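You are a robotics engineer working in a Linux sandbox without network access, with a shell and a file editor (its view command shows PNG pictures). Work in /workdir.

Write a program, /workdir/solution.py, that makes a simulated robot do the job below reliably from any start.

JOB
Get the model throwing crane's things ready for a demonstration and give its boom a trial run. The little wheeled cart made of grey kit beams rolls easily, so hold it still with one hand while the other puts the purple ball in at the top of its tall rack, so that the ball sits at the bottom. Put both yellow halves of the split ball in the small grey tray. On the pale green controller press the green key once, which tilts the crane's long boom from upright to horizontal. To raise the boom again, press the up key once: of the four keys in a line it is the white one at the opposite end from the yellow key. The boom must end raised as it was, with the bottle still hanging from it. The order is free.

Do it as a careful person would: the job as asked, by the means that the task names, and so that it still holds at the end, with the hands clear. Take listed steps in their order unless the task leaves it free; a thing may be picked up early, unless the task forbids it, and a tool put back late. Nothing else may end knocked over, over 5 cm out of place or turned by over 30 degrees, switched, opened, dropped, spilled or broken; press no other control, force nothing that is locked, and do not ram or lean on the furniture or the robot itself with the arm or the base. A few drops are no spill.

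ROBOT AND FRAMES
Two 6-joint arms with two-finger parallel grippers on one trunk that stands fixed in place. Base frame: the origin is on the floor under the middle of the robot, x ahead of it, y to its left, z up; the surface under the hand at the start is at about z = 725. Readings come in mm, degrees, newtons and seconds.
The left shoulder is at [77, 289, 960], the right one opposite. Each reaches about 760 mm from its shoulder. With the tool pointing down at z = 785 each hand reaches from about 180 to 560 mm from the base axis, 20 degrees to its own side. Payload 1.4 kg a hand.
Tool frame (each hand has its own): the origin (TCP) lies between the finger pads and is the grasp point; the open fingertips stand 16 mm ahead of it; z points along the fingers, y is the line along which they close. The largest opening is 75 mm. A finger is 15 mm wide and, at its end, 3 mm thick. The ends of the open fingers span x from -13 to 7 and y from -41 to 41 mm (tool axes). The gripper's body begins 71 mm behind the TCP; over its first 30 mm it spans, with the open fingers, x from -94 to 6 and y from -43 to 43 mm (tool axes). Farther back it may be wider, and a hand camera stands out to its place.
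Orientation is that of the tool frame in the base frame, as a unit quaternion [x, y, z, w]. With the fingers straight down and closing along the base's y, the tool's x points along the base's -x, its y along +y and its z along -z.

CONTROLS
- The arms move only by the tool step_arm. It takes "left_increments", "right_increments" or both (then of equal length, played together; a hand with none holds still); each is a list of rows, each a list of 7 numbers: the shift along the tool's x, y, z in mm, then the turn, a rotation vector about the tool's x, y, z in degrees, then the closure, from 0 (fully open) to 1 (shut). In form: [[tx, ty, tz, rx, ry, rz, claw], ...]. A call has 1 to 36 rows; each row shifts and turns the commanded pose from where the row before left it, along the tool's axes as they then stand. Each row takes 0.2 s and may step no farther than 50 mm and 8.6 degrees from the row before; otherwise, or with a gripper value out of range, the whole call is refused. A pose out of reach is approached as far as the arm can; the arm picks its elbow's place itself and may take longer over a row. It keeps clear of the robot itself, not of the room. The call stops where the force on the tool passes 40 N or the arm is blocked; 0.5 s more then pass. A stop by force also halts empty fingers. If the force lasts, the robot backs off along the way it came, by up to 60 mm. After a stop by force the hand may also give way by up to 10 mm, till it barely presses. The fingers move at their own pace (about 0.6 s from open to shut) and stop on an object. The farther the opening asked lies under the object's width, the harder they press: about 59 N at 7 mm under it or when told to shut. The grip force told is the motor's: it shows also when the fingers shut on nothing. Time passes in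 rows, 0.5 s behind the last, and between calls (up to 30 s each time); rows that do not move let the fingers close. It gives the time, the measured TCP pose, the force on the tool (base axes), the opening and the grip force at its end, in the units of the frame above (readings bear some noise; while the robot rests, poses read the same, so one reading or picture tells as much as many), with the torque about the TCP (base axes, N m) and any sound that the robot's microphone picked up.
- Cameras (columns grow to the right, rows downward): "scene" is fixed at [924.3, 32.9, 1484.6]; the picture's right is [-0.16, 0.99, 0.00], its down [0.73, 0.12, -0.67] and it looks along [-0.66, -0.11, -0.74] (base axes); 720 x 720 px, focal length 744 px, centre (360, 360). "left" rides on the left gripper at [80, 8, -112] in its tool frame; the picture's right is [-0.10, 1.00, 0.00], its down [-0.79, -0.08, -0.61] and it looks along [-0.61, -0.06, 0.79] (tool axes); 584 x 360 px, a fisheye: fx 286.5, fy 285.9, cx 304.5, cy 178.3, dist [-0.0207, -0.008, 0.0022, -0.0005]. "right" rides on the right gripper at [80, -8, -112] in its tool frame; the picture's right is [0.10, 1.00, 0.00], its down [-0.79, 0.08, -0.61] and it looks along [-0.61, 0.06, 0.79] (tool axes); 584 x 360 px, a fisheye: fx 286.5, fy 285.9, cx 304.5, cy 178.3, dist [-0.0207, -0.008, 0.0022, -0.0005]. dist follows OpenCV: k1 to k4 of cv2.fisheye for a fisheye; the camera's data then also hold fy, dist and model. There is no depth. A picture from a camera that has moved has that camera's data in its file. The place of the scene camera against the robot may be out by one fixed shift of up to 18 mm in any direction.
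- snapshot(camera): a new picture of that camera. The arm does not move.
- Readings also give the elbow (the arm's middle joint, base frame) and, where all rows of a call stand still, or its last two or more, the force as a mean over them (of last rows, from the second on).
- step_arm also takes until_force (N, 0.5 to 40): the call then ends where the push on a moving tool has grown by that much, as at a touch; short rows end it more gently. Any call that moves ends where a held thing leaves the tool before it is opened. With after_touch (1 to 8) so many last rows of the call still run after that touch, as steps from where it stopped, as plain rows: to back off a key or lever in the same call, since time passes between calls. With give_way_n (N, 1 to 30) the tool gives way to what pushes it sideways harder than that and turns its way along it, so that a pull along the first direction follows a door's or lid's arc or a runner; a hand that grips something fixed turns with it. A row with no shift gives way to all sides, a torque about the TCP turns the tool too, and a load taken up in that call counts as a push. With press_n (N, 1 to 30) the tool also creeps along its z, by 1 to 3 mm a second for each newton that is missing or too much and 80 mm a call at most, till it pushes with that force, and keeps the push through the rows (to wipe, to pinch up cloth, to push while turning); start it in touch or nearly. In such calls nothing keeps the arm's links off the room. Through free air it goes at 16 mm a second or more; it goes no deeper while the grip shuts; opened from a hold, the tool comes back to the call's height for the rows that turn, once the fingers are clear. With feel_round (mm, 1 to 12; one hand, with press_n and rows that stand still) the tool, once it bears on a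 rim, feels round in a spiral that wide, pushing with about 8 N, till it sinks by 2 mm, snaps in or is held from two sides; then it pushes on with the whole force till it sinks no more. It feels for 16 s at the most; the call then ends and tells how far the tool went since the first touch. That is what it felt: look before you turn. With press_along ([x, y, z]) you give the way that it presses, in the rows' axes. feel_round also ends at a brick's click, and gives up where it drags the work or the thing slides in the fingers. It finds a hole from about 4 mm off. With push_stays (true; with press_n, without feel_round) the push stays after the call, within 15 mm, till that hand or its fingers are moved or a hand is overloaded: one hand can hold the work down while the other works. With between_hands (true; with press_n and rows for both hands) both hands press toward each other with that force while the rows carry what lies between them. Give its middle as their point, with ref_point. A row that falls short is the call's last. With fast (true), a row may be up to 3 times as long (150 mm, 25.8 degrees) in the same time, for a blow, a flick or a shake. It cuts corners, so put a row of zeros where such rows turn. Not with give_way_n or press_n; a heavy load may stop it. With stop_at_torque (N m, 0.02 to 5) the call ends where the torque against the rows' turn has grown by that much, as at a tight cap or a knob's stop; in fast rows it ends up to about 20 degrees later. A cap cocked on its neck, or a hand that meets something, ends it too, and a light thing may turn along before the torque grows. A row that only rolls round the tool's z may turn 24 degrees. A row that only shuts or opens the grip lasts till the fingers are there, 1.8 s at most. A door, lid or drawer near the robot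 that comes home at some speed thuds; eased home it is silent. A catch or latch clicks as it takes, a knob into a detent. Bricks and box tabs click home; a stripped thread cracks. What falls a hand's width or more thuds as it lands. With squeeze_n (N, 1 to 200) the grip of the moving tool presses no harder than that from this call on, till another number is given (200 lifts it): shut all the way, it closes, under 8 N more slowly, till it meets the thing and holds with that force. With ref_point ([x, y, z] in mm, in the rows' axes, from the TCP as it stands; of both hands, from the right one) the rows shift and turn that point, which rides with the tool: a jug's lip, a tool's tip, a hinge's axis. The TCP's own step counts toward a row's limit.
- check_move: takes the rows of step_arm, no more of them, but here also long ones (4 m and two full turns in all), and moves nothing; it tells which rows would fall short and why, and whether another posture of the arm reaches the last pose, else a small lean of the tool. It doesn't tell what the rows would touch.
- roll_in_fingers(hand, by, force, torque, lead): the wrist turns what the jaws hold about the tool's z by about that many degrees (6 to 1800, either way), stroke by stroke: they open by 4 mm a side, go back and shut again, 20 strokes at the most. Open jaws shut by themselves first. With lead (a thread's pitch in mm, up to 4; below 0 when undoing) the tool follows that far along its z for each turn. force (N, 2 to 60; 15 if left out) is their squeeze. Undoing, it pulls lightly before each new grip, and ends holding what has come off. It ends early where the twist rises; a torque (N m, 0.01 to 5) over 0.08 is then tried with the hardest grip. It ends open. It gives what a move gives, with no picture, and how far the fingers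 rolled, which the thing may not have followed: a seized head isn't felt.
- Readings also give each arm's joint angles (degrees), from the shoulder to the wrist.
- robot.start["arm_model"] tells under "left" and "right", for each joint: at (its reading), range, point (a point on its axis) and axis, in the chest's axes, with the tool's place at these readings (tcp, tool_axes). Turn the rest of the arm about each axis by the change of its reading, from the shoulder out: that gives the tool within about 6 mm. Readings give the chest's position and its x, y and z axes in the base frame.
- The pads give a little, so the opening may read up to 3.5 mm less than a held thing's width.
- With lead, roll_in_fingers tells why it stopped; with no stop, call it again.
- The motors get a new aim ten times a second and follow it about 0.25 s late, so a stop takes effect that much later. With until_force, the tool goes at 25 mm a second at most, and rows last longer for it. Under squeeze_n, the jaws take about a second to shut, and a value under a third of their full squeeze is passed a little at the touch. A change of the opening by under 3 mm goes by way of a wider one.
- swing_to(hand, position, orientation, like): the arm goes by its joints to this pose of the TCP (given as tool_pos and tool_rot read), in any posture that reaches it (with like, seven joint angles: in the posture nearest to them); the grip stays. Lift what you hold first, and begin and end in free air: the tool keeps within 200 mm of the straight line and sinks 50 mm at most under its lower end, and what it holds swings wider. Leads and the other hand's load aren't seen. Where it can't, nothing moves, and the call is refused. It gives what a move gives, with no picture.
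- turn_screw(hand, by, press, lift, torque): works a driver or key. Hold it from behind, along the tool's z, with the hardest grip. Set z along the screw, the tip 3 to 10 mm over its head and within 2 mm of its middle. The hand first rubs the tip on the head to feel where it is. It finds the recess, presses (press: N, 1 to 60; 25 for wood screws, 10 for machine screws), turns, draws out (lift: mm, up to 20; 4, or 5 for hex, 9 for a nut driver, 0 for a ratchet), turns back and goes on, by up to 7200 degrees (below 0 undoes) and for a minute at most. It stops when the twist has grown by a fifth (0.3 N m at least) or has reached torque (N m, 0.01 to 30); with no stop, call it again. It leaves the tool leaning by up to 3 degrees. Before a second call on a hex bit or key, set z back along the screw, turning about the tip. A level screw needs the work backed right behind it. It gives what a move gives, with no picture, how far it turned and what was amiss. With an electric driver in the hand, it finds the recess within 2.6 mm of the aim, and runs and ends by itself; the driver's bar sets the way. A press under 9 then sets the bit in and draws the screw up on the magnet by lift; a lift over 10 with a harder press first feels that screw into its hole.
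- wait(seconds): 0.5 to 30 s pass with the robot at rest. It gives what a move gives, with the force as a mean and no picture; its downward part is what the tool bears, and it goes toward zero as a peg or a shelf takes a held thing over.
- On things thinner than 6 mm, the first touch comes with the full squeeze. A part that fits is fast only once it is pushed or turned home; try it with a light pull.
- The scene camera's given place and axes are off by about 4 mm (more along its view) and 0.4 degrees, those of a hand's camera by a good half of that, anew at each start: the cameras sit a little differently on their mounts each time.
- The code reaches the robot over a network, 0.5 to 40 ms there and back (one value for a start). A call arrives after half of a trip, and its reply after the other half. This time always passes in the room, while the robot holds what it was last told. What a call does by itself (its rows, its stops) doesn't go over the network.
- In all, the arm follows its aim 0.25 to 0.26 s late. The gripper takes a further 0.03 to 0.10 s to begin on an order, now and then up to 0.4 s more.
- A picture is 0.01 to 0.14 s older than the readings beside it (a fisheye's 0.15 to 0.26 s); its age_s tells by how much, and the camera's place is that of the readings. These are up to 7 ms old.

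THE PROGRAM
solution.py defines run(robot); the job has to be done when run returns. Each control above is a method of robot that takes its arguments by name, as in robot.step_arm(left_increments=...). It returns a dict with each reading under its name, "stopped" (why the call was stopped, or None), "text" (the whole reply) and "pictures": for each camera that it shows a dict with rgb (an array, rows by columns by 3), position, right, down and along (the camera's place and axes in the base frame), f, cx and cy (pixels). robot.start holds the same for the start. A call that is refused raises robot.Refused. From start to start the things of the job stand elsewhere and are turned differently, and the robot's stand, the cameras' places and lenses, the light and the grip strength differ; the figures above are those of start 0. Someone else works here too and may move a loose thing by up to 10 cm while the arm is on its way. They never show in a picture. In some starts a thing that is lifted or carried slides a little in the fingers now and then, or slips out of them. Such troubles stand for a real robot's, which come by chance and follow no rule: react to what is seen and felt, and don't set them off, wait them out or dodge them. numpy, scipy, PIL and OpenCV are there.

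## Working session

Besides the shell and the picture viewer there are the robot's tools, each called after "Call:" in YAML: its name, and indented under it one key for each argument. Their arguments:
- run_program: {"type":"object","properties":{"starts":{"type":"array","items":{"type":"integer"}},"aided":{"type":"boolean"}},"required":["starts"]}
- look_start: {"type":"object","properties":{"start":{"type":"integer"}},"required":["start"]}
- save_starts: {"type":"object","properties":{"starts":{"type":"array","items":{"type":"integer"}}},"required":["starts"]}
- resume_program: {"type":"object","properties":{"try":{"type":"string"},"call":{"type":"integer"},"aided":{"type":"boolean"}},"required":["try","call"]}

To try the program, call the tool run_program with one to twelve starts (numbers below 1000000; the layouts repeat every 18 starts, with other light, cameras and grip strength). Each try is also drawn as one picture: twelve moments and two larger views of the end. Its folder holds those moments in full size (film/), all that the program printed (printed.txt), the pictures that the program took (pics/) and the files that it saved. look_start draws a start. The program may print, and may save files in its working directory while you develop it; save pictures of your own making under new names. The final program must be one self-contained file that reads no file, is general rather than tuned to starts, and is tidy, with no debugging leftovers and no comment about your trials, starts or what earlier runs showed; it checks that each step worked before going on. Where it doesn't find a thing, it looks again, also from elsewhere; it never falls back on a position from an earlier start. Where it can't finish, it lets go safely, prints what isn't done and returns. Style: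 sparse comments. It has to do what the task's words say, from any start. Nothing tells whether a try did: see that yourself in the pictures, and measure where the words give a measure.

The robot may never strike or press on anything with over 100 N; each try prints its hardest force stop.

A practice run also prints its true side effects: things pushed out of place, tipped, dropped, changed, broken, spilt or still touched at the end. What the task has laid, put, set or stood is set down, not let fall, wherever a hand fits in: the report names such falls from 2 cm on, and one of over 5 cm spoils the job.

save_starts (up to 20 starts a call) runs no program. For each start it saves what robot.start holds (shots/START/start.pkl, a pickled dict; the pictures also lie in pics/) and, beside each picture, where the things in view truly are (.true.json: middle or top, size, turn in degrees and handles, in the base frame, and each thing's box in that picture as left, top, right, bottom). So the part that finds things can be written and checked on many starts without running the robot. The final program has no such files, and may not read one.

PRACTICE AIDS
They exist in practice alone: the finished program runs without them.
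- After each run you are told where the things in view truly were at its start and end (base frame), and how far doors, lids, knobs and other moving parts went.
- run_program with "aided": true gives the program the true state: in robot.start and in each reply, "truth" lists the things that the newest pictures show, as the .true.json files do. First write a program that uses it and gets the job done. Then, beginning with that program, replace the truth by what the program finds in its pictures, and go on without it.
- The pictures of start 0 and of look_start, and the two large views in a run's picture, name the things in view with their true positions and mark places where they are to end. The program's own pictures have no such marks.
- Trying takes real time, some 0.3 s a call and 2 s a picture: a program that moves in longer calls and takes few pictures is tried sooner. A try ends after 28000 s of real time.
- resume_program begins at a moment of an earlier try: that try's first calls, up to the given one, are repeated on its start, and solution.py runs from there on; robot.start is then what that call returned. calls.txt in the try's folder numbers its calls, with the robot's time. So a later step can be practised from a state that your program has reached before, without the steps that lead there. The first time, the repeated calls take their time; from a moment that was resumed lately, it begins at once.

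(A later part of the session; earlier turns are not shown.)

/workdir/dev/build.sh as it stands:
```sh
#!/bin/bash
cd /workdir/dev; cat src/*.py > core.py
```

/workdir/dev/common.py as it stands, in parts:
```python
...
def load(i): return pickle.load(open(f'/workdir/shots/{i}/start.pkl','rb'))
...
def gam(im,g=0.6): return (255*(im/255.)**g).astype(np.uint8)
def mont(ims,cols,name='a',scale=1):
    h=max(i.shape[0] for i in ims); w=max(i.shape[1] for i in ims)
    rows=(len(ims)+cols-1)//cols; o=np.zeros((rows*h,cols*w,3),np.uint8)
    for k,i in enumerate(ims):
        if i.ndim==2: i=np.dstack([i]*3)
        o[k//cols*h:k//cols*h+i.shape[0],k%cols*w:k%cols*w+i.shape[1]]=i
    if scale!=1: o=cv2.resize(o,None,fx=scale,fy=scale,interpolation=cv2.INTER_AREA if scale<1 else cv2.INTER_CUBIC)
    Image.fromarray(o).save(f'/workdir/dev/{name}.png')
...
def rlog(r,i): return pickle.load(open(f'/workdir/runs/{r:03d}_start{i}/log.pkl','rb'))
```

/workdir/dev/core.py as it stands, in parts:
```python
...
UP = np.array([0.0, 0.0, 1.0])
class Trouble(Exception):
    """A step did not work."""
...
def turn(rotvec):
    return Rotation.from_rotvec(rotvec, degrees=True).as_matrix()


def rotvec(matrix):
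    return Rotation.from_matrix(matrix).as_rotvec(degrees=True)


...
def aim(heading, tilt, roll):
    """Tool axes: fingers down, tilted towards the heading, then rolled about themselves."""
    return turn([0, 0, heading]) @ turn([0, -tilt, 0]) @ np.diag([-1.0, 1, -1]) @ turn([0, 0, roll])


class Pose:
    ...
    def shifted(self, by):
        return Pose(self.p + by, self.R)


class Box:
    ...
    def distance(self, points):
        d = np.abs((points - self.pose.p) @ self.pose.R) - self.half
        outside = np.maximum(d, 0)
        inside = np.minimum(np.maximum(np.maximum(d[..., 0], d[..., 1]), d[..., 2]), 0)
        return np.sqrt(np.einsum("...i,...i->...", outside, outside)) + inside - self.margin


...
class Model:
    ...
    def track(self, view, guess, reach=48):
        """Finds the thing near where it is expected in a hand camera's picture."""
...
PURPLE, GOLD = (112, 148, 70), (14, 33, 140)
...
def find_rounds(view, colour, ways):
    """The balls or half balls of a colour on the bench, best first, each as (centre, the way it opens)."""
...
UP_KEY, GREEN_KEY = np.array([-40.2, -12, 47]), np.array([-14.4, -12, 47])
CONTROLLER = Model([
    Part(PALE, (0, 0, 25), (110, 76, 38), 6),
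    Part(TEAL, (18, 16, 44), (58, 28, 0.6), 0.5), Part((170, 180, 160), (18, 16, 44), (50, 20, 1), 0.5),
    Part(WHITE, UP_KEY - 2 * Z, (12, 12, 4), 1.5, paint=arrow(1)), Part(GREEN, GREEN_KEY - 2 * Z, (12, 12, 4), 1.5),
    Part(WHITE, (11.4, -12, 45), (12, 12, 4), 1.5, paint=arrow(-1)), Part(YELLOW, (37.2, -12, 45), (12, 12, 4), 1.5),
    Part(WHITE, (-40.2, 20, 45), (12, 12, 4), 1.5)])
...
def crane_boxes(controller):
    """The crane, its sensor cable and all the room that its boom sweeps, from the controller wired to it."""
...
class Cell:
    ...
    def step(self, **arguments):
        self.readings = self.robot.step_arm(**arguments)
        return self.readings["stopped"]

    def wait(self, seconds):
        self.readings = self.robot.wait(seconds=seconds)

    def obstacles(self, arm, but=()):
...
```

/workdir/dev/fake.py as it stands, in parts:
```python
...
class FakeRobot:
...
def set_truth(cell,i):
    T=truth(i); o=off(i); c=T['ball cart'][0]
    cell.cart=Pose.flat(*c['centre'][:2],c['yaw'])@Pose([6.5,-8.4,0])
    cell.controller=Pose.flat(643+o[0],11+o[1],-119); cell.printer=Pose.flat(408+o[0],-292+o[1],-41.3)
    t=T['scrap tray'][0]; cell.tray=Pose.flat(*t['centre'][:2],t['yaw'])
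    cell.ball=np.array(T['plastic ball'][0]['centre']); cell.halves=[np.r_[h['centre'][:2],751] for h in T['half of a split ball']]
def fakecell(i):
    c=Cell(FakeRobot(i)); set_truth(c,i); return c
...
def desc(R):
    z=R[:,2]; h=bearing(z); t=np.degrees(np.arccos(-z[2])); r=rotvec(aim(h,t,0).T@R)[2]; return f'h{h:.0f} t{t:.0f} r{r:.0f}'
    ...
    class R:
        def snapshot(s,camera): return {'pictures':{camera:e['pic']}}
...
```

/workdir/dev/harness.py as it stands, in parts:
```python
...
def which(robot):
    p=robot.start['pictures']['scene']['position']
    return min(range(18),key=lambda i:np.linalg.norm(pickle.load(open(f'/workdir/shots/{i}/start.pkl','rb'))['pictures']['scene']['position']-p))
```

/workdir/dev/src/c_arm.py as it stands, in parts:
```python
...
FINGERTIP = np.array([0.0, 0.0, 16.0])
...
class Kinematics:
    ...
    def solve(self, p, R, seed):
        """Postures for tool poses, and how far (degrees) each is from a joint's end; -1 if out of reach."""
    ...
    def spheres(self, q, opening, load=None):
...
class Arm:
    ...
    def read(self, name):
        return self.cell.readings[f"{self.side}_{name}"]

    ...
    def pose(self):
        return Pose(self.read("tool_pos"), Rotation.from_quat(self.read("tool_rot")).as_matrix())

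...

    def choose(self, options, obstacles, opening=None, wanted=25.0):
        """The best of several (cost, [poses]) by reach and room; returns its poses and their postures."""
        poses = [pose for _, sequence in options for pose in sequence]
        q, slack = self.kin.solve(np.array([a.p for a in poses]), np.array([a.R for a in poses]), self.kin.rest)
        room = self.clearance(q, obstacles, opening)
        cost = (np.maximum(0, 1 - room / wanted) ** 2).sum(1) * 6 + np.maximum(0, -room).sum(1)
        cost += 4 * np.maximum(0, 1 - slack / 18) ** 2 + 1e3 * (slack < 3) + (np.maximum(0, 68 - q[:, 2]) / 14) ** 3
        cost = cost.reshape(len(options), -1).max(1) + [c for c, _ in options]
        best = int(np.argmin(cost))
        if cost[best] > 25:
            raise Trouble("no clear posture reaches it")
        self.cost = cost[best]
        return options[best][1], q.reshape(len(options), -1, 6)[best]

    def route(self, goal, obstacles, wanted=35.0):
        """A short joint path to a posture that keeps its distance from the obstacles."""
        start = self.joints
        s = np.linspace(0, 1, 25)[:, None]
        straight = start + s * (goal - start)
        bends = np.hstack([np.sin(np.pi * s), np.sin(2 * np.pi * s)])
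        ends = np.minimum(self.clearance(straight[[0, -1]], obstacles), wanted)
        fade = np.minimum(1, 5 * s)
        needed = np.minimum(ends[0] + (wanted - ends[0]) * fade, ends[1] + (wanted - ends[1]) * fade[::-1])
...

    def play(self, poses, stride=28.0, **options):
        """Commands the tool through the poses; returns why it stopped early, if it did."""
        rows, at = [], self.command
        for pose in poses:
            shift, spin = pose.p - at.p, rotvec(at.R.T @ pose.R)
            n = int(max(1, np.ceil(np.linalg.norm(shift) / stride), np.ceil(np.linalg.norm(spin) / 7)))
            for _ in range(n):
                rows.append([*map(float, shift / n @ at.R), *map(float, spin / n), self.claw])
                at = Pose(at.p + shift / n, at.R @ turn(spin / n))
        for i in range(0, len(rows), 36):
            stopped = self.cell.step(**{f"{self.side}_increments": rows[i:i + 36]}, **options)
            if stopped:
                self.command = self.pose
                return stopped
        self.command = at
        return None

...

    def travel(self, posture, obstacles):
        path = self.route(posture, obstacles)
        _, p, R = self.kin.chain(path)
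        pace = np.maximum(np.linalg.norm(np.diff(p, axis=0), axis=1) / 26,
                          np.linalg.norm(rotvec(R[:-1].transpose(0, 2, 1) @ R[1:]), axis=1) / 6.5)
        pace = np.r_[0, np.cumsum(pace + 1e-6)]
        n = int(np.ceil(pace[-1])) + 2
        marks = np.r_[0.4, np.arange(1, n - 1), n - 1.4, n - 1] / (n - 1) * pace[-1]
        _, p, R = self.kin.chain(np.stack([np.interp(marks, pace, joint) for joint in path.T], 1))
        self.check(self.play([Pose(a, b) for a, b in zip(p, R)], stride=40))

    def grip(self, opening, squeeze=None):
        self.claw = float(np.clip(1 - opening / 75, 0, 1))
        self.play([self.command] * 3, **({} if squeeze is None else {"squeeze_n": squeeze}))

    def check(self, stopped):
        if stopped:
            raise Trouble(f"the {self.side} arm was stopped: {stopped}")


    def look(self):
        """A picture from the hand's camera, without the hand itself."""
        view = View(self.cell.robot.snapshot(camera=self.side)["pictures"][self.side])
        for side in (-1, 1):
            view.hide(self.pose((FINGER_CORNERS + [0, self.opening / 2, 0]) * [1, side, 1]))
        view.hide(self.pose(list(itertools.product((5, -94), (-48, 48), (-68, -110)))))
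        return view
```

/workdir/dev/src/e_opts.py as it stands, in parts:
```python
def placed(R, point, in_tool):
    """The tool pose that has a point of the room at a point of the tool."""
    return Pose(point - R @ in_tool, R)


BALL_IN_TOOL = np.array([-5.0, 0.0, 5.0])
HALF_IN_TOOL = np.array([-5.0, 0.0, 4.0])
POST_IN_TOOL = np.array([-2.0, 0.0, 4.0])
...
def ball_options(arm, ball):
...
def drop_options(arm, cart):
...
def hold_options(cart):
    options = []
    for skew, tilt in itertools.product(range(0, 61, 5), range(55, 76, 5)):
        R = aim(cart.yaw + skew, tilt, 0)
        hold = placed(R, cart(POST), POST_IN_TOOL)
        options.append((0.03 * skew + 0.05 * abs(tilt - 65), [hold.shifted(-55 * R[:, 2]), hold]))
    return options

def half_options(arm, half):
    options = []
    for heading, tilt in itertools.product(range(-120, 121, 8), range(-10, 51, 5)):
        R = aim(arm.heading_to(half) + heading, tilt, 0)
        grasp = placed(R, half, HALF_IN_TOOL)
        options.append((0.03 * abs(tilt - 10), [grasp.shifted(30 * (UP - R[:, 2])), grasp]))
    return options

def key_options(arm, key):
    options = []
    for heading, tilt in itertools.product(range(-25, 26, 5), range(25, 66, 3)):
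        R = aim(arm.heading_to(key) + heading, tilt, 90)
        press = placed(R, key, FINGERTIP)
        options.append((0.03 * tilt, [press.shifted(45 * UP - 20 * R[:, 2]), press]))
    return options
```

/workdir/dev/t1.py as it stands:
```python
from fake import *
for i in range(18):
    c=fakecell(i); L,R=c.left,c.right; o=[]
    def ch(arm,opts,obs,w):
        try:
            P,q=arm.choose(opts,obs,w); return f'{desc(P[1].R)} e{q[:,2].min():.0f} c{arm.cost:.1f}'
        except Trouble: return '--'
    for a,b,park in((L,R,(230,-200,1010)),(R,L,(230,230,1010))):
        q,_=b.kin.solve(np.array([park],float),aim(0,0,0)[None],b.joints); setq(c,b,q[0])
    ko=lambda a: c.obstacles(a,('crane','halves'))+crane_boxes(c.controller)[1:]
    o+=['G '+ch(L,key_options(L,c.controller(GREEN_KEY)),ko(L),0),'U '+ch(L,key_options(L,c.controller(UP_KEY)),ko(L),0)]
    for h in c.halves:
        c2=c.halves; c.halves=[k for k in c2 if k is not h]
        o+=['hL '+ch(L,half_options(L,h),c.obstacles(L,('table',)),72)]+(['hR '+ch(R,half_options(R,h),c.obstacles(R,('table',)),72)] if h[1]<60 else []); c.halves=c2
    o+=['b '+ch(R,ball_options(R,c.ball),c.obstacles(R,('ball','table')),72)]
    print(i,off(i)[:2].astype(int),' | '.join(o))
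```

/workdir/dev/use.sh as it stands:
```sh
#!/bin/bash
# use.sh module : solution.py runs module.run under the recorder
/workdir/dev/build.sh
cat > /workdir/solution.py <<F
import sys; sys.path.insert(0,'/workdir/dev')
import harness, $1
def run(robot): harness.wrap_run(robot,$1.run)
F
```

```bash
cd /workdir/dev; python3 - <<'E'
p='/workdir/dev/src/c_arm.py'; s=open(p).read()
a=s.index("    def choose("); b=s.index("    def route(")
s=s[:a]+'''    def choose(self, options, obstacles, opening):
        """The best of several (cost, [poses]) by reach and room, as (cost, poses, postures)."""
        poses = [pose for _, sequence in options for pose in sequence]
        p = np.array([pose.p for pose in poses])
        q, slack = self.kin.solve(p, np.array([pose.R for pose in poses]), self.kin.rest)
        centres, radii = self.kin.spheres(q, opening, self.load)
        # Aim is true at the fingertips and less so the farther back a part lies.
        wanted = np.minimum(30, 2 + 0.15 * np.linalg.norm(centres - p[:, None], axis=2))
        lack = np.stack([np.maximum(0, 1 - (box.distance(centres) - radii) / wanted).max(1) for box in obstacles], 1)
        cost = (8 * lack ** 2 + 30 * np.maximum(0, lack - 1)).sum(1)
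        cost += 4 * np.maximum(0, 1 - slack / 18) ** 2 + 1e3 * (slack < 3) + (np.maximum(0, 68 - q[:, 2]) / 14) ** 3
        cost = cost.reshape(len(options), -1).max(1) + [c for c, _ in options]
        best = int(np.argmin(cost))
        self.why = lack.reshape(len(options), -1, len(obstacles))[best].max(0)
        return cost[best], options[best][1], q.reshape(len(options), -1, 6)[best]

'''+s[b:]
open(p,'w').write(s)
p='/workdir/dev/t1.py'; s=open(p).read()
s=s.replace("P,q=arm.choose(opts,obs,w); return f'{desc(P[1].R)} e{q[:,2].min():.0f} c{arm.cost:.1f}'","cost,P,q=arm.choose(opts,obs,w); k=np.argmax(arm.why); return f'{desc(P[1].R)} e{q[:,2].min():.0f} c{cost:.1f}'+(f' [{obs[k].pose.p.astype(int)} {arm.why[k]:.1f}]' if arm.why[k]>.3 else '')")
open(p,'w').write(s)
E
./build.sh; python3 t1.py | cut -d'|' -f3-; python3 -c "
from fake import *
for i in (1,2,6,11):
    c=fakecell(i); print(i,c.cart.p,c.cart.yaw,c.halves,c.tray.p,c.tray.yaw,c.controller.p,c.ball)
mont([load(i)['pictures']['scene']['rgb'] for i in (1,2,6,11)],2,scale=.7)"
```

```text
 hL h55 t25 r0 e69 c0.4 | hL h-37 t25 r-0 e64 c0.5 | hR h39 t15 r-0 e61 c0.3 | b h-69 t27 r0 e84 c0.3
 hL h39 t35 r0 e78 c0.8 | hL h-78 t45 r0 e46 c27.2 [[483  53 742] 1.2] | hR h-17 t20 r0 e56 c7.0 [[ 477 -158  762] 0.9] | b h-64 t36 r15 e68 c1.0
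 hL h39 t30 r-0 e77 c0.6 | hL h-94 t45 r0 e34 c22.7 [[467  42 742] 1.0] | hR h66 t15 r0 e48 c3.8 [[ 416 -142  806] 0.3] | b h-7 t27 r-15 e77 c0.6
 hL h34 t25 r0 e98 c0.5 | hL h-65 t35 r0 e62 c0.9 | hR h42 t10 r0 e61 c0.1 | b h-84 t36 r0 e66 c0.6
 hL h43 t35 r0 e93 c0.8 | hL h-101 t40 r0 e52 c3.5 [[461  93 742] 0.4] | hR h63 t15 r0 e59 c2.9 [[ 381 -106  806] 0.6] | b h-73 t45 r15 e72 c1.5
 hL h56 t35 r0 e67 c0.9 | hL h-53 t20 r0 e68 c0.3 | hR h2 t15 r0 e65 c0.2 | b h-83 t36 r-0 e60 c0.8
 hL h56 t35 r0 e84 c0.8 | hL h-103 t35 r0 e60 c1.2 | hR h69 t20 r0 e46 c10.3 [[423 -47 753] 0.8] | b h-19 t27 r-30 e81 c1.0
 hL h50 t35 r0 e72 c1.8 [[529 177 836] 0.3] | hL h-60 t35 r0 e64 c0.8 | hR h-32 t10 r0 e70 c0.0 | b h-73 t27 r0 e77 c0.3
 hL h40 t25 r0 e87 c0.6 | hL h-101 t45 r0 e58 c1.4 | hR h71 t10 r0 e47 c3.6 [[ 423 -117  753] 0.3] | b h-5 t9 r-120 e89 c1.2
 hL h38 t15 r0 e82 c0.1 | hL h-45 t25 r0 e64 c0.5 | hR h71 t20 r0 e67 c0.3 | b h-81 t27 r0 e77 c0.3
 hL h47 t20 r-0 e79 c0.4 | hL h-63 t35 r0 e68 c0.8 | hR h84 t20 r-0 e63 c0.3 | b h-75 t45 r15 e73 c1.5
 hL h30 t20 r0 e78 c0.3 | hL h-86 t40 r0 e41 c23.0 [[ 458 -153  753] 1.1] | hR h66 t15 r0 e48 c3.8 [[ 416 -142  806] 0.3] | b h-65 t45 r-0 e60 c0.8
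 hL h42 t30 r0 e100 c0.6 | hL h-31 t15 r0 e62 c0.2 | hR h77 t30 r-0 e63 c0.6 | b h-69 t27 r0 e65 c0.3
 hL h35 t35 r0 e103 c0.8 | hL h-37 t25 r0 e64 c0.5 | hR h-1 t20 r0 e69 c0.3 | b h-82 t27 r-15 e55 c2.2 [[ 444 -206  762] 0.4]
 hL h57 t25 r0 e71 c0.5 | hL h-98 t40 r0 e65 c1.1 | hR h69 t5 r-0 e63 c0.2 | b h-76 t36 r0 e76 c0.4
 hL h34 t30 r0 e89 c0.6 | hL h-35 t35 r-0 e61 c0.9 | hR h-16 t10 r0 e65 c0.0 | b h-90 t27 r0 e69 c0.3
 hL h50 t35 r0 e81 c1.8 | hL h-101 t40 r0 e52 c2.7 | hR h63 t15 r-0 e59 c2.9 [[ 381 -106  806] 0.6] | b h-77 t45 r0 e67 c2.5 [[ 428 -609  930] 0.5]
 hL h33 t30 r0 e98 c0.6 | hL h-101 t40 r0 e52 c2.7 | hR h63 t15 r0 e59 c2.8 [[ 381 -106  806] 0.6] | b h-57 t36 r15 e68 c0.8
1 [ 414.2 -148.1  725. ] -105.00000000000001 [array([550., 150., 751.]), array([551., -88., 751.])] [483.  53. 725.] -69.0 [678. -25. 725.] [ 589. -303.  751.]
2 [ 414.2 -148.1  725. ] -105.00000000000001 [array([542., 152., 751.]), array([537., -71., 751.])] [467.  42. 725.] -135.0 [678. -25. 725.] [ 590. -250.  751.]
6 [379.2 -42.1 725. ] -105.00000000000001 [array([534., 231., 751.]), array([502.,  35., 751.])] [434. 171. 725.] 40.99999999999999 [643.  81. 725.] [ 532. -138.  751.]
11 [ 414.2 -148.1  725. ] -105.00000000000001 [array([520., 147., 751.]), array([537., -71., 751.])] [467.  42. 725.] -135.0 [678. -25. 725.] [ 608. -310.  751.]
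```

View /workdir/dev/a.png

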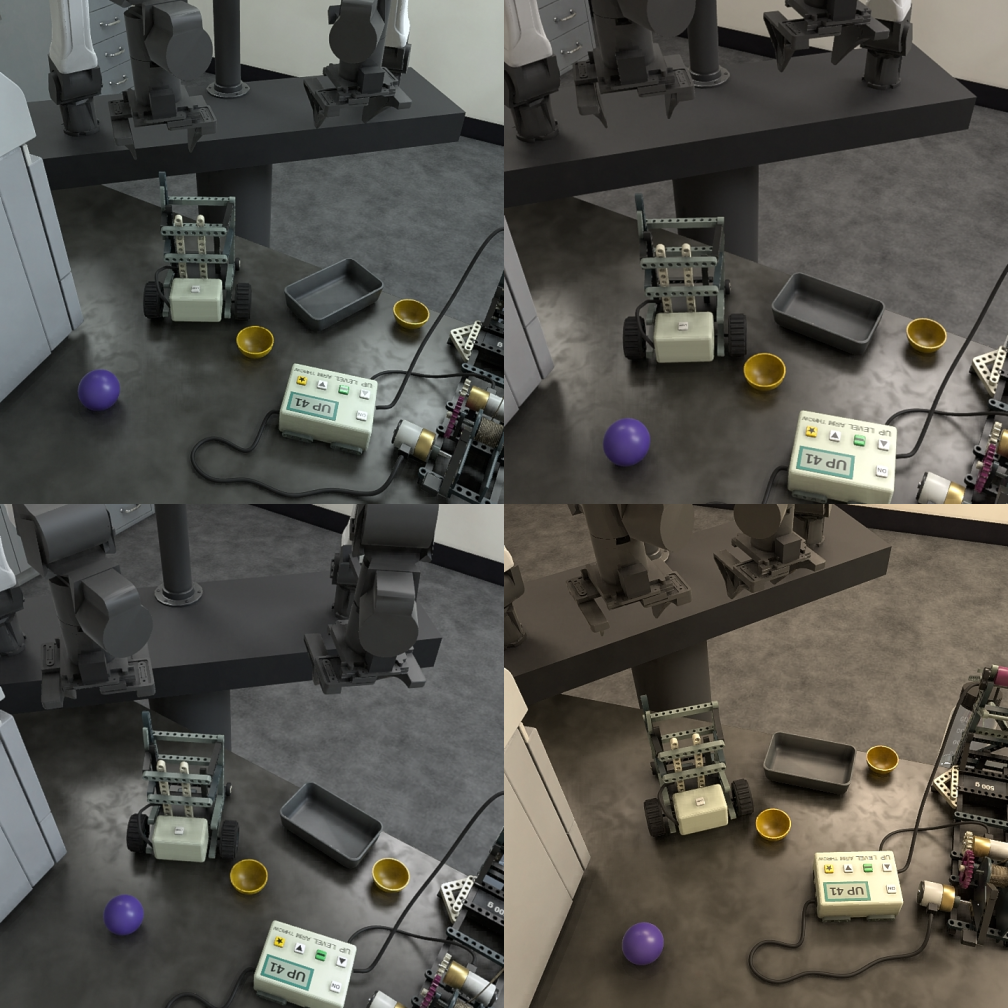

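```bash
cd /workdir/dev; python3 - <<'E'
p='/workdir/dev/src/c_arm.py'; s=open(p).read()
a=s.index("    def play("); b=s.index("    def travel(")
s=s[:a]+'''    def play(self, poses, stride=28.0, rest=0, **options):
        """Commands the tool through the poses, then lets it rest for some rows."""
        rows, at = [], self.command
        for pose in poses:
            shift, spin = pose.p - at.p, rotvec(at.R.T @ pose.R)
            n = int(max(1, np.ceil(np.linalg.norm(shift) / stride), np.ceil(np.linalg.norm(spin) / 7)))
            for _ in range(n):
                rows.append([*map(float, shift / n @ at.R), *map(float, spin / n), self.claw])
                at = Pose(at.p + shift / n, at.R @ turn(spin / n))
        rows += [[0.0] * 6 + [self.claw]] * rest
        for i in range(0, len(rows), 36):
            stopped = self.cell.step(**{f"{self.side}_increments": rows[i:i + 36]}, **options)
            if stopped or "out of reach" in self.cell.readings["text"]:
                self.cell.wait(1)
                self.command = self.pose
                raise Trouble(f"the {self.side} arm stopped short: {stopped or 'out of reach'}")
        self.command = at

    def move(self, goal, stride=15.0, within=None):
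        """Goes straight to a pose; given a tolerance, takes out the sag of the soft joints too."""
        self.play([goal], stride, rest=3)
        for _ in range(4 if within else 0):
            miss = goal.p - self.pose.p
            if np.linalg.norm(miss) < within or np.linalg.norm(self.command.p + miss - goal.p) > 22:
                break
            self.play([self.command.shifted(0.8 * miss)], stride, rest=3)

'''+s[b:]
s=s.replace("self.check(self.play([Pose(a, b) for a, b in zip(p, R)], stride=40))","self.play([Pose(a, b) for a, b in zip(p, R)], stride=40, rest=3)")
s=s.replace("self.play([self.command] * 3, **","self.play([], rest=3, **")
a=s.index("    def check("); b=s.index("    def look(")
s=s[:a]+s[b:]
open(p,'w').write(s)
p='/workdir/dev/src/e_opts.py'; s=open(p).read()
s=s.replace("HALF_IN_TOOL = np.array([-5.0, 0.0, 4.0])","HALF_IN_TOOL = np.array([-5.0, 0.0, 2.0])").replace("press.shifted(45 * UP - 20 * R[:, 2])","press.shifted(55 * UP - 20 * R[:, 2])")
open(p,'w').write(s)
E
cat > x2.py <<'E'
from fake import *
import harness
def run(robot):
    c=Cell(robot); set_truth(c,harness.which(robot)); L,R=c.left,c.right
    def look(arm,tag): robot.tag=tag; return arm.look()
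    def scene(tag): robot.tag=tag; return robot.snapshot(camera='scene')
    def st(arm,tag): print(len(robot.calls),tag,c.readings['clock'],arm.pose.p,'cmd-',arm.command.p-arm.pose.p,'F',arm.read('force'),'w',arm.opening,arm.read('finger_force'))
    homeL,homeR=L.joints,R.joints
    q,_=R.kin.solve(np.array([[230,-200,1010.]]),aim(15,0,0)[None],homeR); R.travel(q[0],c.obstacles(R)); homeR=R.joints
    def pick(arm,centre,opts,but,colour,ways,intool,squeeze):
        c0=centre
        _,(above,grasp),q=arm.choose(opts,c.obstacles(arm,but+('table',)),72); print(desc(grasp.R))
        arm.grip(72); arm.travel(q[0],c.obstacles(arm)); back=above.p-grasp.p
        for share in (.5,0):
            f=find_rounds(look(arm,'pick'),colour,ways); n=min(f,key=lambda x:np.linalg.norm(x[0]-centre)); print('seen',n[0]-centre,n[1:]); centre=n[0]
            arm.move(placed(grasp.R,centre+share*back,intool),within=2); st(arm,'at')
        look(arm,'open'); arm.grip(0,squeeze); st(arm,'shut'); c.wait(.5); st(arm,'shut'); look(arm,'shut')
        arm.move(arm.command.shifted(50*UP)); st(arm,'up'); look(arm,'up')
        return grasp.R,centre-c0
    # halves
    for k,h in enumerate(list(c.halves)):
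        G,o=pick(L,h,half_options(L,h),('halves',),GOLD,(1,),HALF_IN_TOOL,15); c.halves.pop(0)
        if k==0: off=o
        spot=c.tray([(28,-28)[k],0,29])+off*[.7,.7,1]
        opts=[]
        for hd in range(-180,180,10):
            A=turn([0,0,hd])@G; p=placed(A,spot,HALF_IN_TOOL); opts.append((2*abs(A[:,1]@c.tray.R[:,0])**2+abs(hd)/180,[p.shifted(50*UP),p]))
        _,(above,put),q=L.choose(opts,c.obstacles(L,('tray','table')),60); print(desc(put.R))
        L.load=HALF_IN_TOOL; L.travel(q[0],c.obstacles(L)); look(L,'tray'); L.move(put.shifted(2*UP),within=2); st(L,'put'); look(L,'put')
        L.grip(60); L.load=None; look(L,'let'); L.move(above); look(L,'left')
    # keys
    L.grip(0)
    for key in (GREEN_KEY,UP_KEY):
        _,(above,press),q=L.choose(key_options(L,c.controller(key)),c.obstacles(L,('crane',))+crane_boxes(c.controller)[1:],0); print(desc(press.R))
        L.travel(q[0],c.obstacles(L)); ctl=c.controller.shifted(off)
        for h in (22,8):
            ctl,s=CONTROLLER.track(look(L,'key'),ctl); print('ctl',s,ctl(key)-c.controller(key),rotvec(ctl.R@c.controller.R.T))
            L.move(placed(press.R,ctl(key+h*UP),FINGERTIP),within=1.5); st(L,'over')
        z0=(L.pose.p-L.command.p)[2]; look(L,'key8')
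        for k in range(12):
            L.play([L.command.shifted(-2.5*UP)],rest=1); st(L,'down'); print('    tip-key',L.pose(FINGERTIP)-ctl(key))
            if k%2: look(L,'down')
            if (L.pose.p-L.command.p)[2]>z0+12: break
        L.move(above); st(L,'off')
        for k in range(3): look(L,'after'); scene('after'); c.wait(2)
    # hold
    _,(near,hold),q=L.choose(hold_options(c.cart),c.obstacles(L,('cart',)),36); print(desc(hold.R)); hold=hold.shifted(off*.5)
    L.grip(36); L.travel(q[0],c.obstacles(L)); look(L,'hold'); L.move(hold,within=2); st(L,'hold'); look(L,'hold2'); L.grip(0,10); c.wait(.5); st(L,'held'); look(L,'held')
    _,o=pick(R,c.ball,ball_options(R,c.ball),('ball',),PURPLE,(0,),BALL_IN_TOOL,15); c.ball=None; R.load=BALL_IN_TOOL
    _,(above,drop),q=R.choose(drop_options(R,c.cart),c.obstacles(R,('cart',)),60); print(desc(drop.R))
    R.travel(q[0],c.obstacles(R)); look(R,'drop'); scene('drop'); R.move(drop,within=2); st(R,'drop'); look(R,'drop2'); look(L,'drop2')
    R.grip(62); R.load=None; c.wait(1); look(R,'dropped'); look(L,'dropped'); R.move(above); look(R,'dropped2'); R.travel(homeR,c.obstacles(R))
    L.grip(36); L.move(near); look(L,'free'); L.travel(homeL,c.obstacles(L)); scene('end')
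E
./use.sh x2
```

```text
(no output)
```

Call:
run_program:
  starts: [0]
  aided: true

```text
start 0: the program ran to its end; ended at 235 s after 173 calls; force stops 0; side effects: none; picture: runs/007_start0/film.png
truly, at the start (base frame, mm): ball cart middle [323.0, -133.0, 834.0], turned -87.0 degrees; plastic ball middle [499.0, -235.0, 751.0], turned -77.0 degrees; cart ball rack top [315.0, -140.0, 770.0], turned -87.0 degrees; half of a split ball middle [525.0, 155.0, 738.0], turned -55.0 degrees; grey scrap tray top [431.0, 78.0, 728.0], turned -135.0 degrees; half of a split ball middle [502.0, -35.0, 738.0], turned -135.0 degrees; level key middle [640.0, 30.0, 770.0], slid to -0.0 (shut 0.0, open 2.0); up key middle [652.0, 52.0, 770.0], slid to -0.0 (shut 0.0, open 2.0); ball gate middle [282.0, -138.0, 781.0], turned to 0.0 degrees (shut 0.0, open 95.0); cart lamp key middle [379.0, -130.0, 796.0], slid to -0.0 (shut 0.0, open 2.0); cart wheel middle [362.0, -198.0, 753.0], turned to 0.0 degrees (shut 0.0, open 360.0); cart wheel middle [355.0, -65.0, 753.0], turned to 0.0 degrees (shut 0.0, open 360.0); cart front wheel middle [254.0, -190.0, 736.0], turned to 0.0 degrees (shut 0.0, open 360.0); cart front wheel middle [249.0, -83.0, 736.0], turned to 0.0 degrees (shut 0.0, open 360.0); scrap tray middle [431.0, 78.0, 742.0], turned -135.0 degrees; angle sensor cable middle [586.0, 183.0, 810.0]
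truly, at the end (base frame, mm): ball cart middle [338.0, -133.0, 834.0], turned -86.0 degrees; plastic ball middle [324.0, -142.0, 796.0], turned 125.0 degrees; cart ball rack top [330.0, -140.0, 770.0], turned -86.0 degrees; half of a split ball middle [415.0, 65.0, 742.0], turned -74.0 degrees; grey scrap tray top [428.0, 80.0, 728.0], turned -135.0 degrees; half of a split ball middle [452.0, 102.0, 742.0], turned -54.0 degrees; level key middle [640.0, 30.0, 770.0], slid to -0.0 (shut 0.0, open 2.0); up key middle [652.0, 52.0, 770.0], slid to -0.0 (shut 0.0, open 2.0); ball gate middle [297.0, -139.0, 781.0], turned to 0.0 degrees (shut 0.0, open 95.0); scrap tray middle [428.0, 80.0, 742.0], turned -135.0 degrees; printer front flap middle [280.0, -456.0, 935.0], turned to -0.0 degrees (shut 0.0, open 88.0); cart lamp key middle [394.0, -130.0, 796.0], slid to -0.0 (shut 0.0, open 2.0); cart front wheel middle [270.0, -191.0, 736.0], turned to -47.9 degrees (shut 0.0, open 360.0); cart wheel middle [369.0, -64.0, 753.0], turned to -29.0 degrees (shut 0.0, open 360.0); cart wheel middle [377.0, -198.0, 753.0], turned to -32.8 degrees (shut 0.0, open 360.0); cart front wheel middle [263.0, -85.0, 736.0], turned to -43.2 degrees (shut 0.0, open 360.0)
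truly, parts that move: level key slides from 0 (shut) to 2 (open) mm: -0 at the start, -0 to 1.9 on the way, -0 at the end; up key slides from 0 (shut) to 2 (open) mm: -0 at the start, -0 to 2 on the way, -0 at the end; ball gate turns from 0 (shut) to 95 (open) degrees: 0 at the start, 0 to 0 on the way, 0 at the end; cart lamp key slides from 0 (shut) to 2 (open) mm: -0 at the start, -0 to -0 on the way, -0 at the end; cart wheel turns from 0 (shut) to 360 (open) degrees: 0 at the start, 0 to 0 on the way, 0 at the end; cart wheel turns from 0 (shut) to 360 (open) degrees: 0 at the start, 0 to 0 on the way, 0 at the end; cart front wheel turns from 0 (shut) to 360 (open) degrees: 0 at the start, 0 to 0 on the way, 0 at the end; cart front wheel turns from 0 (shut) to 360 (open) degrees: 0 at the start, 0 to 0 on the way, 0 at the end
8.9] F [-0.1, 0.6, -2.5] w 51.0 15.0
h0 t0 r-122
159 drop 213.5 [ 318.3 -143.8  923.2] cmd- [-0.9  0.1 -3.8] F [-0.2, -1.2, 1.5] w 51.0 14.7
real 450
```

```bash
cd /workdir/runs/007_start0; cut -c1-260 out.txt
```

```text
h55 t25 r0
seen [  5.  -12.7   7.1] (1, np.float64(0.6323620475368196))
6 at 13.1 [523.4 132.  788.2] cmd- [ 1.   0.9 -4.7] F [-6.9, 3.1, 0.2] w 72.1 0.1
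seen [-1.   0.5 -3.4] (1, np.float64(0.7129625392014034))
12 at 20.1 [527.6 137.7 757.4] cmd- [-1.7  2.2 -5.6] F [-1.6, 0.0, 1.1] w 72.1 0.1
14 shut 22.9 [527.5 138.8 755.5] cmd- [-1.6  1.1 -3.7] F [4.2, -1.6, 0.9] w 48.5 13.3
15 shut 24.0 [527.5 138.8 755.5] cmd- [-1.6  1.1 -3.7] F [3.8, -2.2, 2.0] w 48.5 14.0
17 up 26.0 [520.9 141.7 793.1] cmd- [ 5.  -1.8  8.7] F [0.3, -1.3, -2.7] w 48.5 13.8
h35 t25 r-0
22 put 34.8 [409.8  46.3 760.4] cmd- [-2.2  2.4 -5.4] F [0.5, 0.2, 0.5] w 48.5 13.5
h-37 t25 r-0
seen [-67.  -30.1  10.3] (1, np.float64(0.8728627621134801))
33 at 51.0 [425.6 -58.3 790.1] cmd- [ 3.2 -2.6  9.7] F [-0.1, 0.7, -0.8] w 71.9 0.0
seen [-5.4 -1.3  1.9] (1, np.float64(0.834174621652492))
36 at 54.3 [425.  -63.8 763. ] cmd- [-2.8  2.4 -6.3] F [0.5, 0.1, 2.0] w 71.9 0.1
38 shut 56.9 [424.8 -63.1 760.5] cmd- [-2.6  1.7 -3.8] F [-0.3, 1.3, 2.0] w 50.4 14.5
39 shut 57.9 [424.8 -63.1 760.5] cmd- [-2.6  1.7 -3.8] F [-0.7, 0.8, 1.2] w 50.4 14.4
41 up 59.9 [419.8 -57.4 796.2] cmd- [ 2.4 -4.  10.5] F [-1.3, 0.8, -1.5] w 50.4 14.3
h43 t25 r0
46 put 69.4 [449.5  84.2 759.6] cmd- [-1.5  4.4 -4.8] F [0.3, 0.2, 1.1] w 50.4 14.2
h-25 t37 r90
ctl 0.44742444157600403 [ 1.5 -7.2 21.8] [-4.2 -4.3  1.3]
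59 over 94.1 [630.7  27.7 829.1] cmd- [ 0.  1. -2.] F [-4.9, 3.1, -0.4] w 0.0 0.1
ctl 0.45196533203125 [-0.9 -8.5 20.2] [-3.7 -4.   1.3]
65 over 102.1 [628.2  26.1 809.6] cmd- [-1.2  0.1 -2.2] F [-3.8, 1.9, 0.8] w 0.0 0.2
67 down 103.0 [628.2  26.2 809.3] cmd- [-1.2  0.  -4.4] F [-2.6, 2.2, 1.9] w 0.0 0.1
    tip-key [-1.5  1.2  4.4]
68 down 104.0 [628.1  25.9 808.4] cmd- [-1.1  0.3 -6. ] F [-3.5, 2.5, 2.5] w 0.0 0.1
    tip-key [-1.6  0.9  3.5]
70 down 105.0 [628.7  25.7 807.6] cmd- [-1.7  0.5 -7.7] F [-2.6, 1.6, 3.1] w 0.0 0.1
    tip-key [-1.   0.7  2.8]
71 down 105.9 [628.   26.1 803.9] cmd- [-1.   0.1 -6.5] F [-3.1, 1.7, 0.7] w 0.0 0.1
    tip-key [-1.7  1.1 -1. ]
73 down 106.9 [628.9  25.9 802.8] cmd- [-1.9  0.3 -7.9] F [-0.8, 1.0, 1.7] w 0.0 0.1
    tip-key [-0.8  0.9 -2. ]
74 down 107.9 [629.9  25.3 802.8] cmd- [ -2.9   0.9 -10.4] F [-0.8, 1.2, 2.6] w 0.0 0.1
    tip-key [ 0.2  0.3 -2. ]
76 down 108.9 [630.8  24.7 802.5] cmd- [ -3.8   1.5 -12.6] F [-0.7, 0.9, 1.5] w 0.0 0.1
    tip-key [ 1.2 -0.4 -2.3]
  !! 77 None ['heard: click']
77 down 109.8 [631.1  24.5 800.6] cmd- [ -4.1   1.7 -13.2] F [-2.7, 1.5, 2.5] w 0.0 0.1
    tip-key [ 1.5 -0.6 -4.1]
79 down 110.8 [631.7  24.6 800.4] cmd- [ -4.7   1.6 -15.5] F [-3.7, 2.9, 2.8] w 0.0 0.1
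    tip-key [ 2.1 -0.5 -4.3]
80 off 112.9 [620.   35.9 846.5] cmd- [-0.1  2.7  9.3] F [4.1, -1.9, -1.7] w 0.0 0.1
h-13 t40 r90
ctl 0.5317429900169373 [-0.1 -7.  20.4] [-4.7 -5.1  1.1]
96 over 133.5 [638.8  50.3 822.5] cmd- [0.7 2.5 1.5] F [-4.4, 2.0, -0.4] w 0.0 0.0
ctl 0.45340994000434875 [-2.9 -5.5 20.4] [-3.8 -5.   2.6]
99 over 137.5 [637.9  49.4 812.5] cmd- [-1.7  2.1 -8.6] F [-0.3, 0.0, 2.0] w 0.0 0.1
101 down 138.5 [638.   49.2 810.2] cmd- [-1.8  2.3 -8.8] F [-1.0, 1.0, 1.5] w 0.0 0.0
    tip-key [-0.9  0.4  5.7]
102 down 139.4 [637.4  49.9 805.5] cmd- [-1.2  1.6 -6.6] F [2.3, -2.0, 1.5] w 0.0 0.0
    tip-key [-1.6  1.1  0.9]
104 down 140.4 [638.3  49.3 804.7] cmd- [-2.1  2.2 -8.3] F [-7.6, 5.3, 3.6] w 0.0 0.0
    tip-key [-0.6  0.5  0.2]
105 down 141.3 [638.3  49.  803. ] cmd- [-2.1  2.5 -9.1] F [-2.7, 1.4, 2.0] w 0.0 0.0
    tip-key [-0.6  0.2 -1.5]
107 down 142.3 [638.7  48.9 801.6] cmd- [ -2.5   2.6 -10.2] F [-2.0, 2.1, 2.1] w 0.0 0.1
    tip-key [-0.2  0.1 -2.9]
108 down 143.3 [639.1  48.6 801.4] cmd- [ -2.9   2.9 -12.5] F [-4.2, 1.8, 2.5] w 0.0 0.2
    tip-key [ 0.2 -0.2 -3.1]
  !! 110 None ['heard: click']
110 down 144.3 [639.5  48.2 799.7] cmd- [ -3.3   3.3 -13.3] F [-6.3, 4.2, 1.8] w 0.0 0.0
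    tip-key [ 0.6 -0.7 -4.8]
  !! 111 None ['heard: click']
111 down 145.2 [640.9  47.8 799.8] cmd- [ -4.7   3.7 -15.9] F [-3.5, 2.2, 2.8] w 0.0 0.1
    tip-key [ 2.1 -1.  -4.6]
  !! 113 None ['heard: click']
113 down 146.2 [641.5  47.7 799.3] cmd- [ -5.3   3.8 -17.9] F [-4.6, 1.8, 3.7] w 0.0 0.0
    tip-key [ 2.7 -1.2 -5. ]
114 down 147.1 [642.5  47.2 799. ] cmd- [ -6.3   4.3 -20.1] F [-4.3, 2.7, 4.5] w 0.0 0.0
    tip-key [ 3.8 -1.7 -5.3]
116 down 148.1 [643.7  46.7 799.5] cmd- [ -7.5   4.8 -23.1] F [-2.7, 1.3, 3.8] w 0.0 0.1
    tip-key [ 5.1 -2.2 -4.7]
117 off 150.5 [628.4  57.  843.3] cmd- [ 1.   0.1 11.3] F [-0.1, -0.2, -1.6] w 0.0 0.1
h-87 t65 r-0
134 hold 173.7 [280.4 -94.1 806.6] cmd- [-4.4  6.3 -8.9] F [1.0, 0.5, 3.2] w 36.2 0.1
137 held 178.0 [281.2 -92.5 804.6] cmd- [-5.2  4.7 -6.9] F [0.1, 2.1, 3.1] w 11.0 11.8
h-69 t27 r0
seen [-0.5 -0.9 -4.5] (0, np.float64(0.99735117219928))
143 at 189.5 [ 492.7 -221.7  781.8] cmd- [-2.2 -2.2 -4.3] F [0.3, 0.7, 0.5] w 71.8 0.0
seen [ 1.  -1.1  0.3] (0, np.float64(0.9906624747187681))
147 at 194.0 [ 496.7 -230.5  748.2] cmd- [-2.  -2.8 -5.3] F [-0.3, 1.1, 1.2] w 71.8 0.1
149 shut 196.6 [ 495.6 -232.   746. ] cmd- [-0.9 -1.3 -3.1] F [-0.9, 0.0, 0.7] w 51.0 14.2
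150 shut 197.7 [ 495.5 -232.   745.9] cmd- [-0.8 -1.3 -3. ] F [-2.2, 0.1, 1.9] w 51.0 13.6
152 up 199.7 [ 489.1 -234.1  784. ] cmd- [5.6 0.8 8.9] F [-0.1, 0.6, -2.5] w 51.0 15.0
h0 t0 r-122
159 drop 213.5 [ 318.3 -143.8  923.2] cmd- [-0.9  0.1 -3.8] F [-0.2, -1.2, 1.5] w 51.0 14.7
real 450
```

View /workdir/runs/007_start0/film.png

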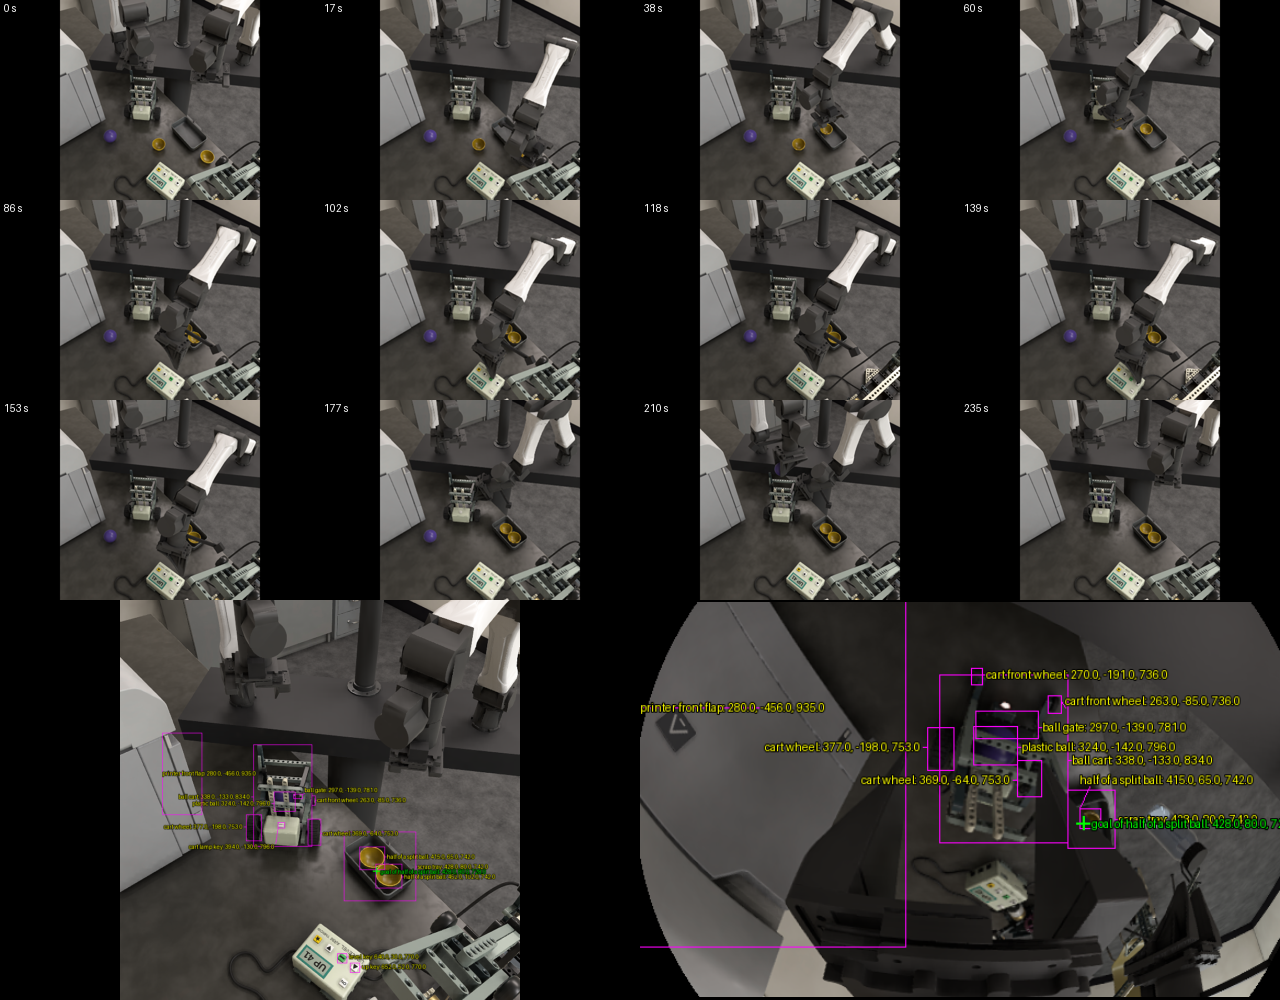

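```bash
cd /workdir/dev; cat > show.py <<'E'
from common import *
import sys
r,i=int(sys.argv[1]),int(sys.argv[2]); L=rlog(r,i)
if len(sys.argv)==3: print(' '.join(f"{k}:{e['tag']}/{e['cam'][0]}" for k,e in enumerate(L))); sys.exit()
ims=[]
for k in map(int,sys.argv[5:]):
    e=L[k]; im=gam(e['pic']['rgb'],.75).copy()
    if e['cam']=='scene': im=cv2.resize(im[120:],None,fx=.6,fy=.6,interpolation=cv2.INTER_AREA)
    cv2.putText(im,f"{k} {e['tag']} c{e['call']}",(5,350),0,.6,(255,60,60),2); ims.append(im)
mont(ims,int(sys.argv[3]),scale=float(sys.argv[4]))
E
python3 show.py 7 0
```

```text
0:pick/l 1:pick/l 2:open/l 3:shut/l 4:up/l 5:tray/l 6:put/l 7:let/l 8:left/l 9:pick/l 10:pick/l 11:open/l 12:shut/l 13:up/l 14:tray/l 15:put/l 16:let/l 17:left/l 18:key/l 19:key/l 20:key8/l 21:down/l 22:down/l 23:down/l 24:down/l 25:after/l 26:after/s 27:after/l 28:after/s 29:after/l 30:after/s 31:key/l 32:key/l 33:key8/l 34:down/l 35:down/l 36:down/l 37:down/l 38:down/l 39:after/l 40:after/s 41:after/l 42:after/s 43:after/l 44:after/s 45:hold/l 46:hold2/l 47:held/l 48:pick/r 49:pick/r 50:open/r 51:shut/r 52:up/r 53:drop/r 54:drop/s 55:drop2/r 56:drop2/l 57:dropped/r 58:dropped/l 59:dropped2/r 60:free/l 61:end/s
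```

```bash
cd /workdir/dev; python3 show.py 7 0 3 0.8 20 23 24 25 27 29 33 36 38 39 41 43; cp a.png b.png; python3 show.py 7 0 3 0.8 4 5 6 9 14 15 45 46 47 53 55 56 57 59 60
```

```text
(no output)
```

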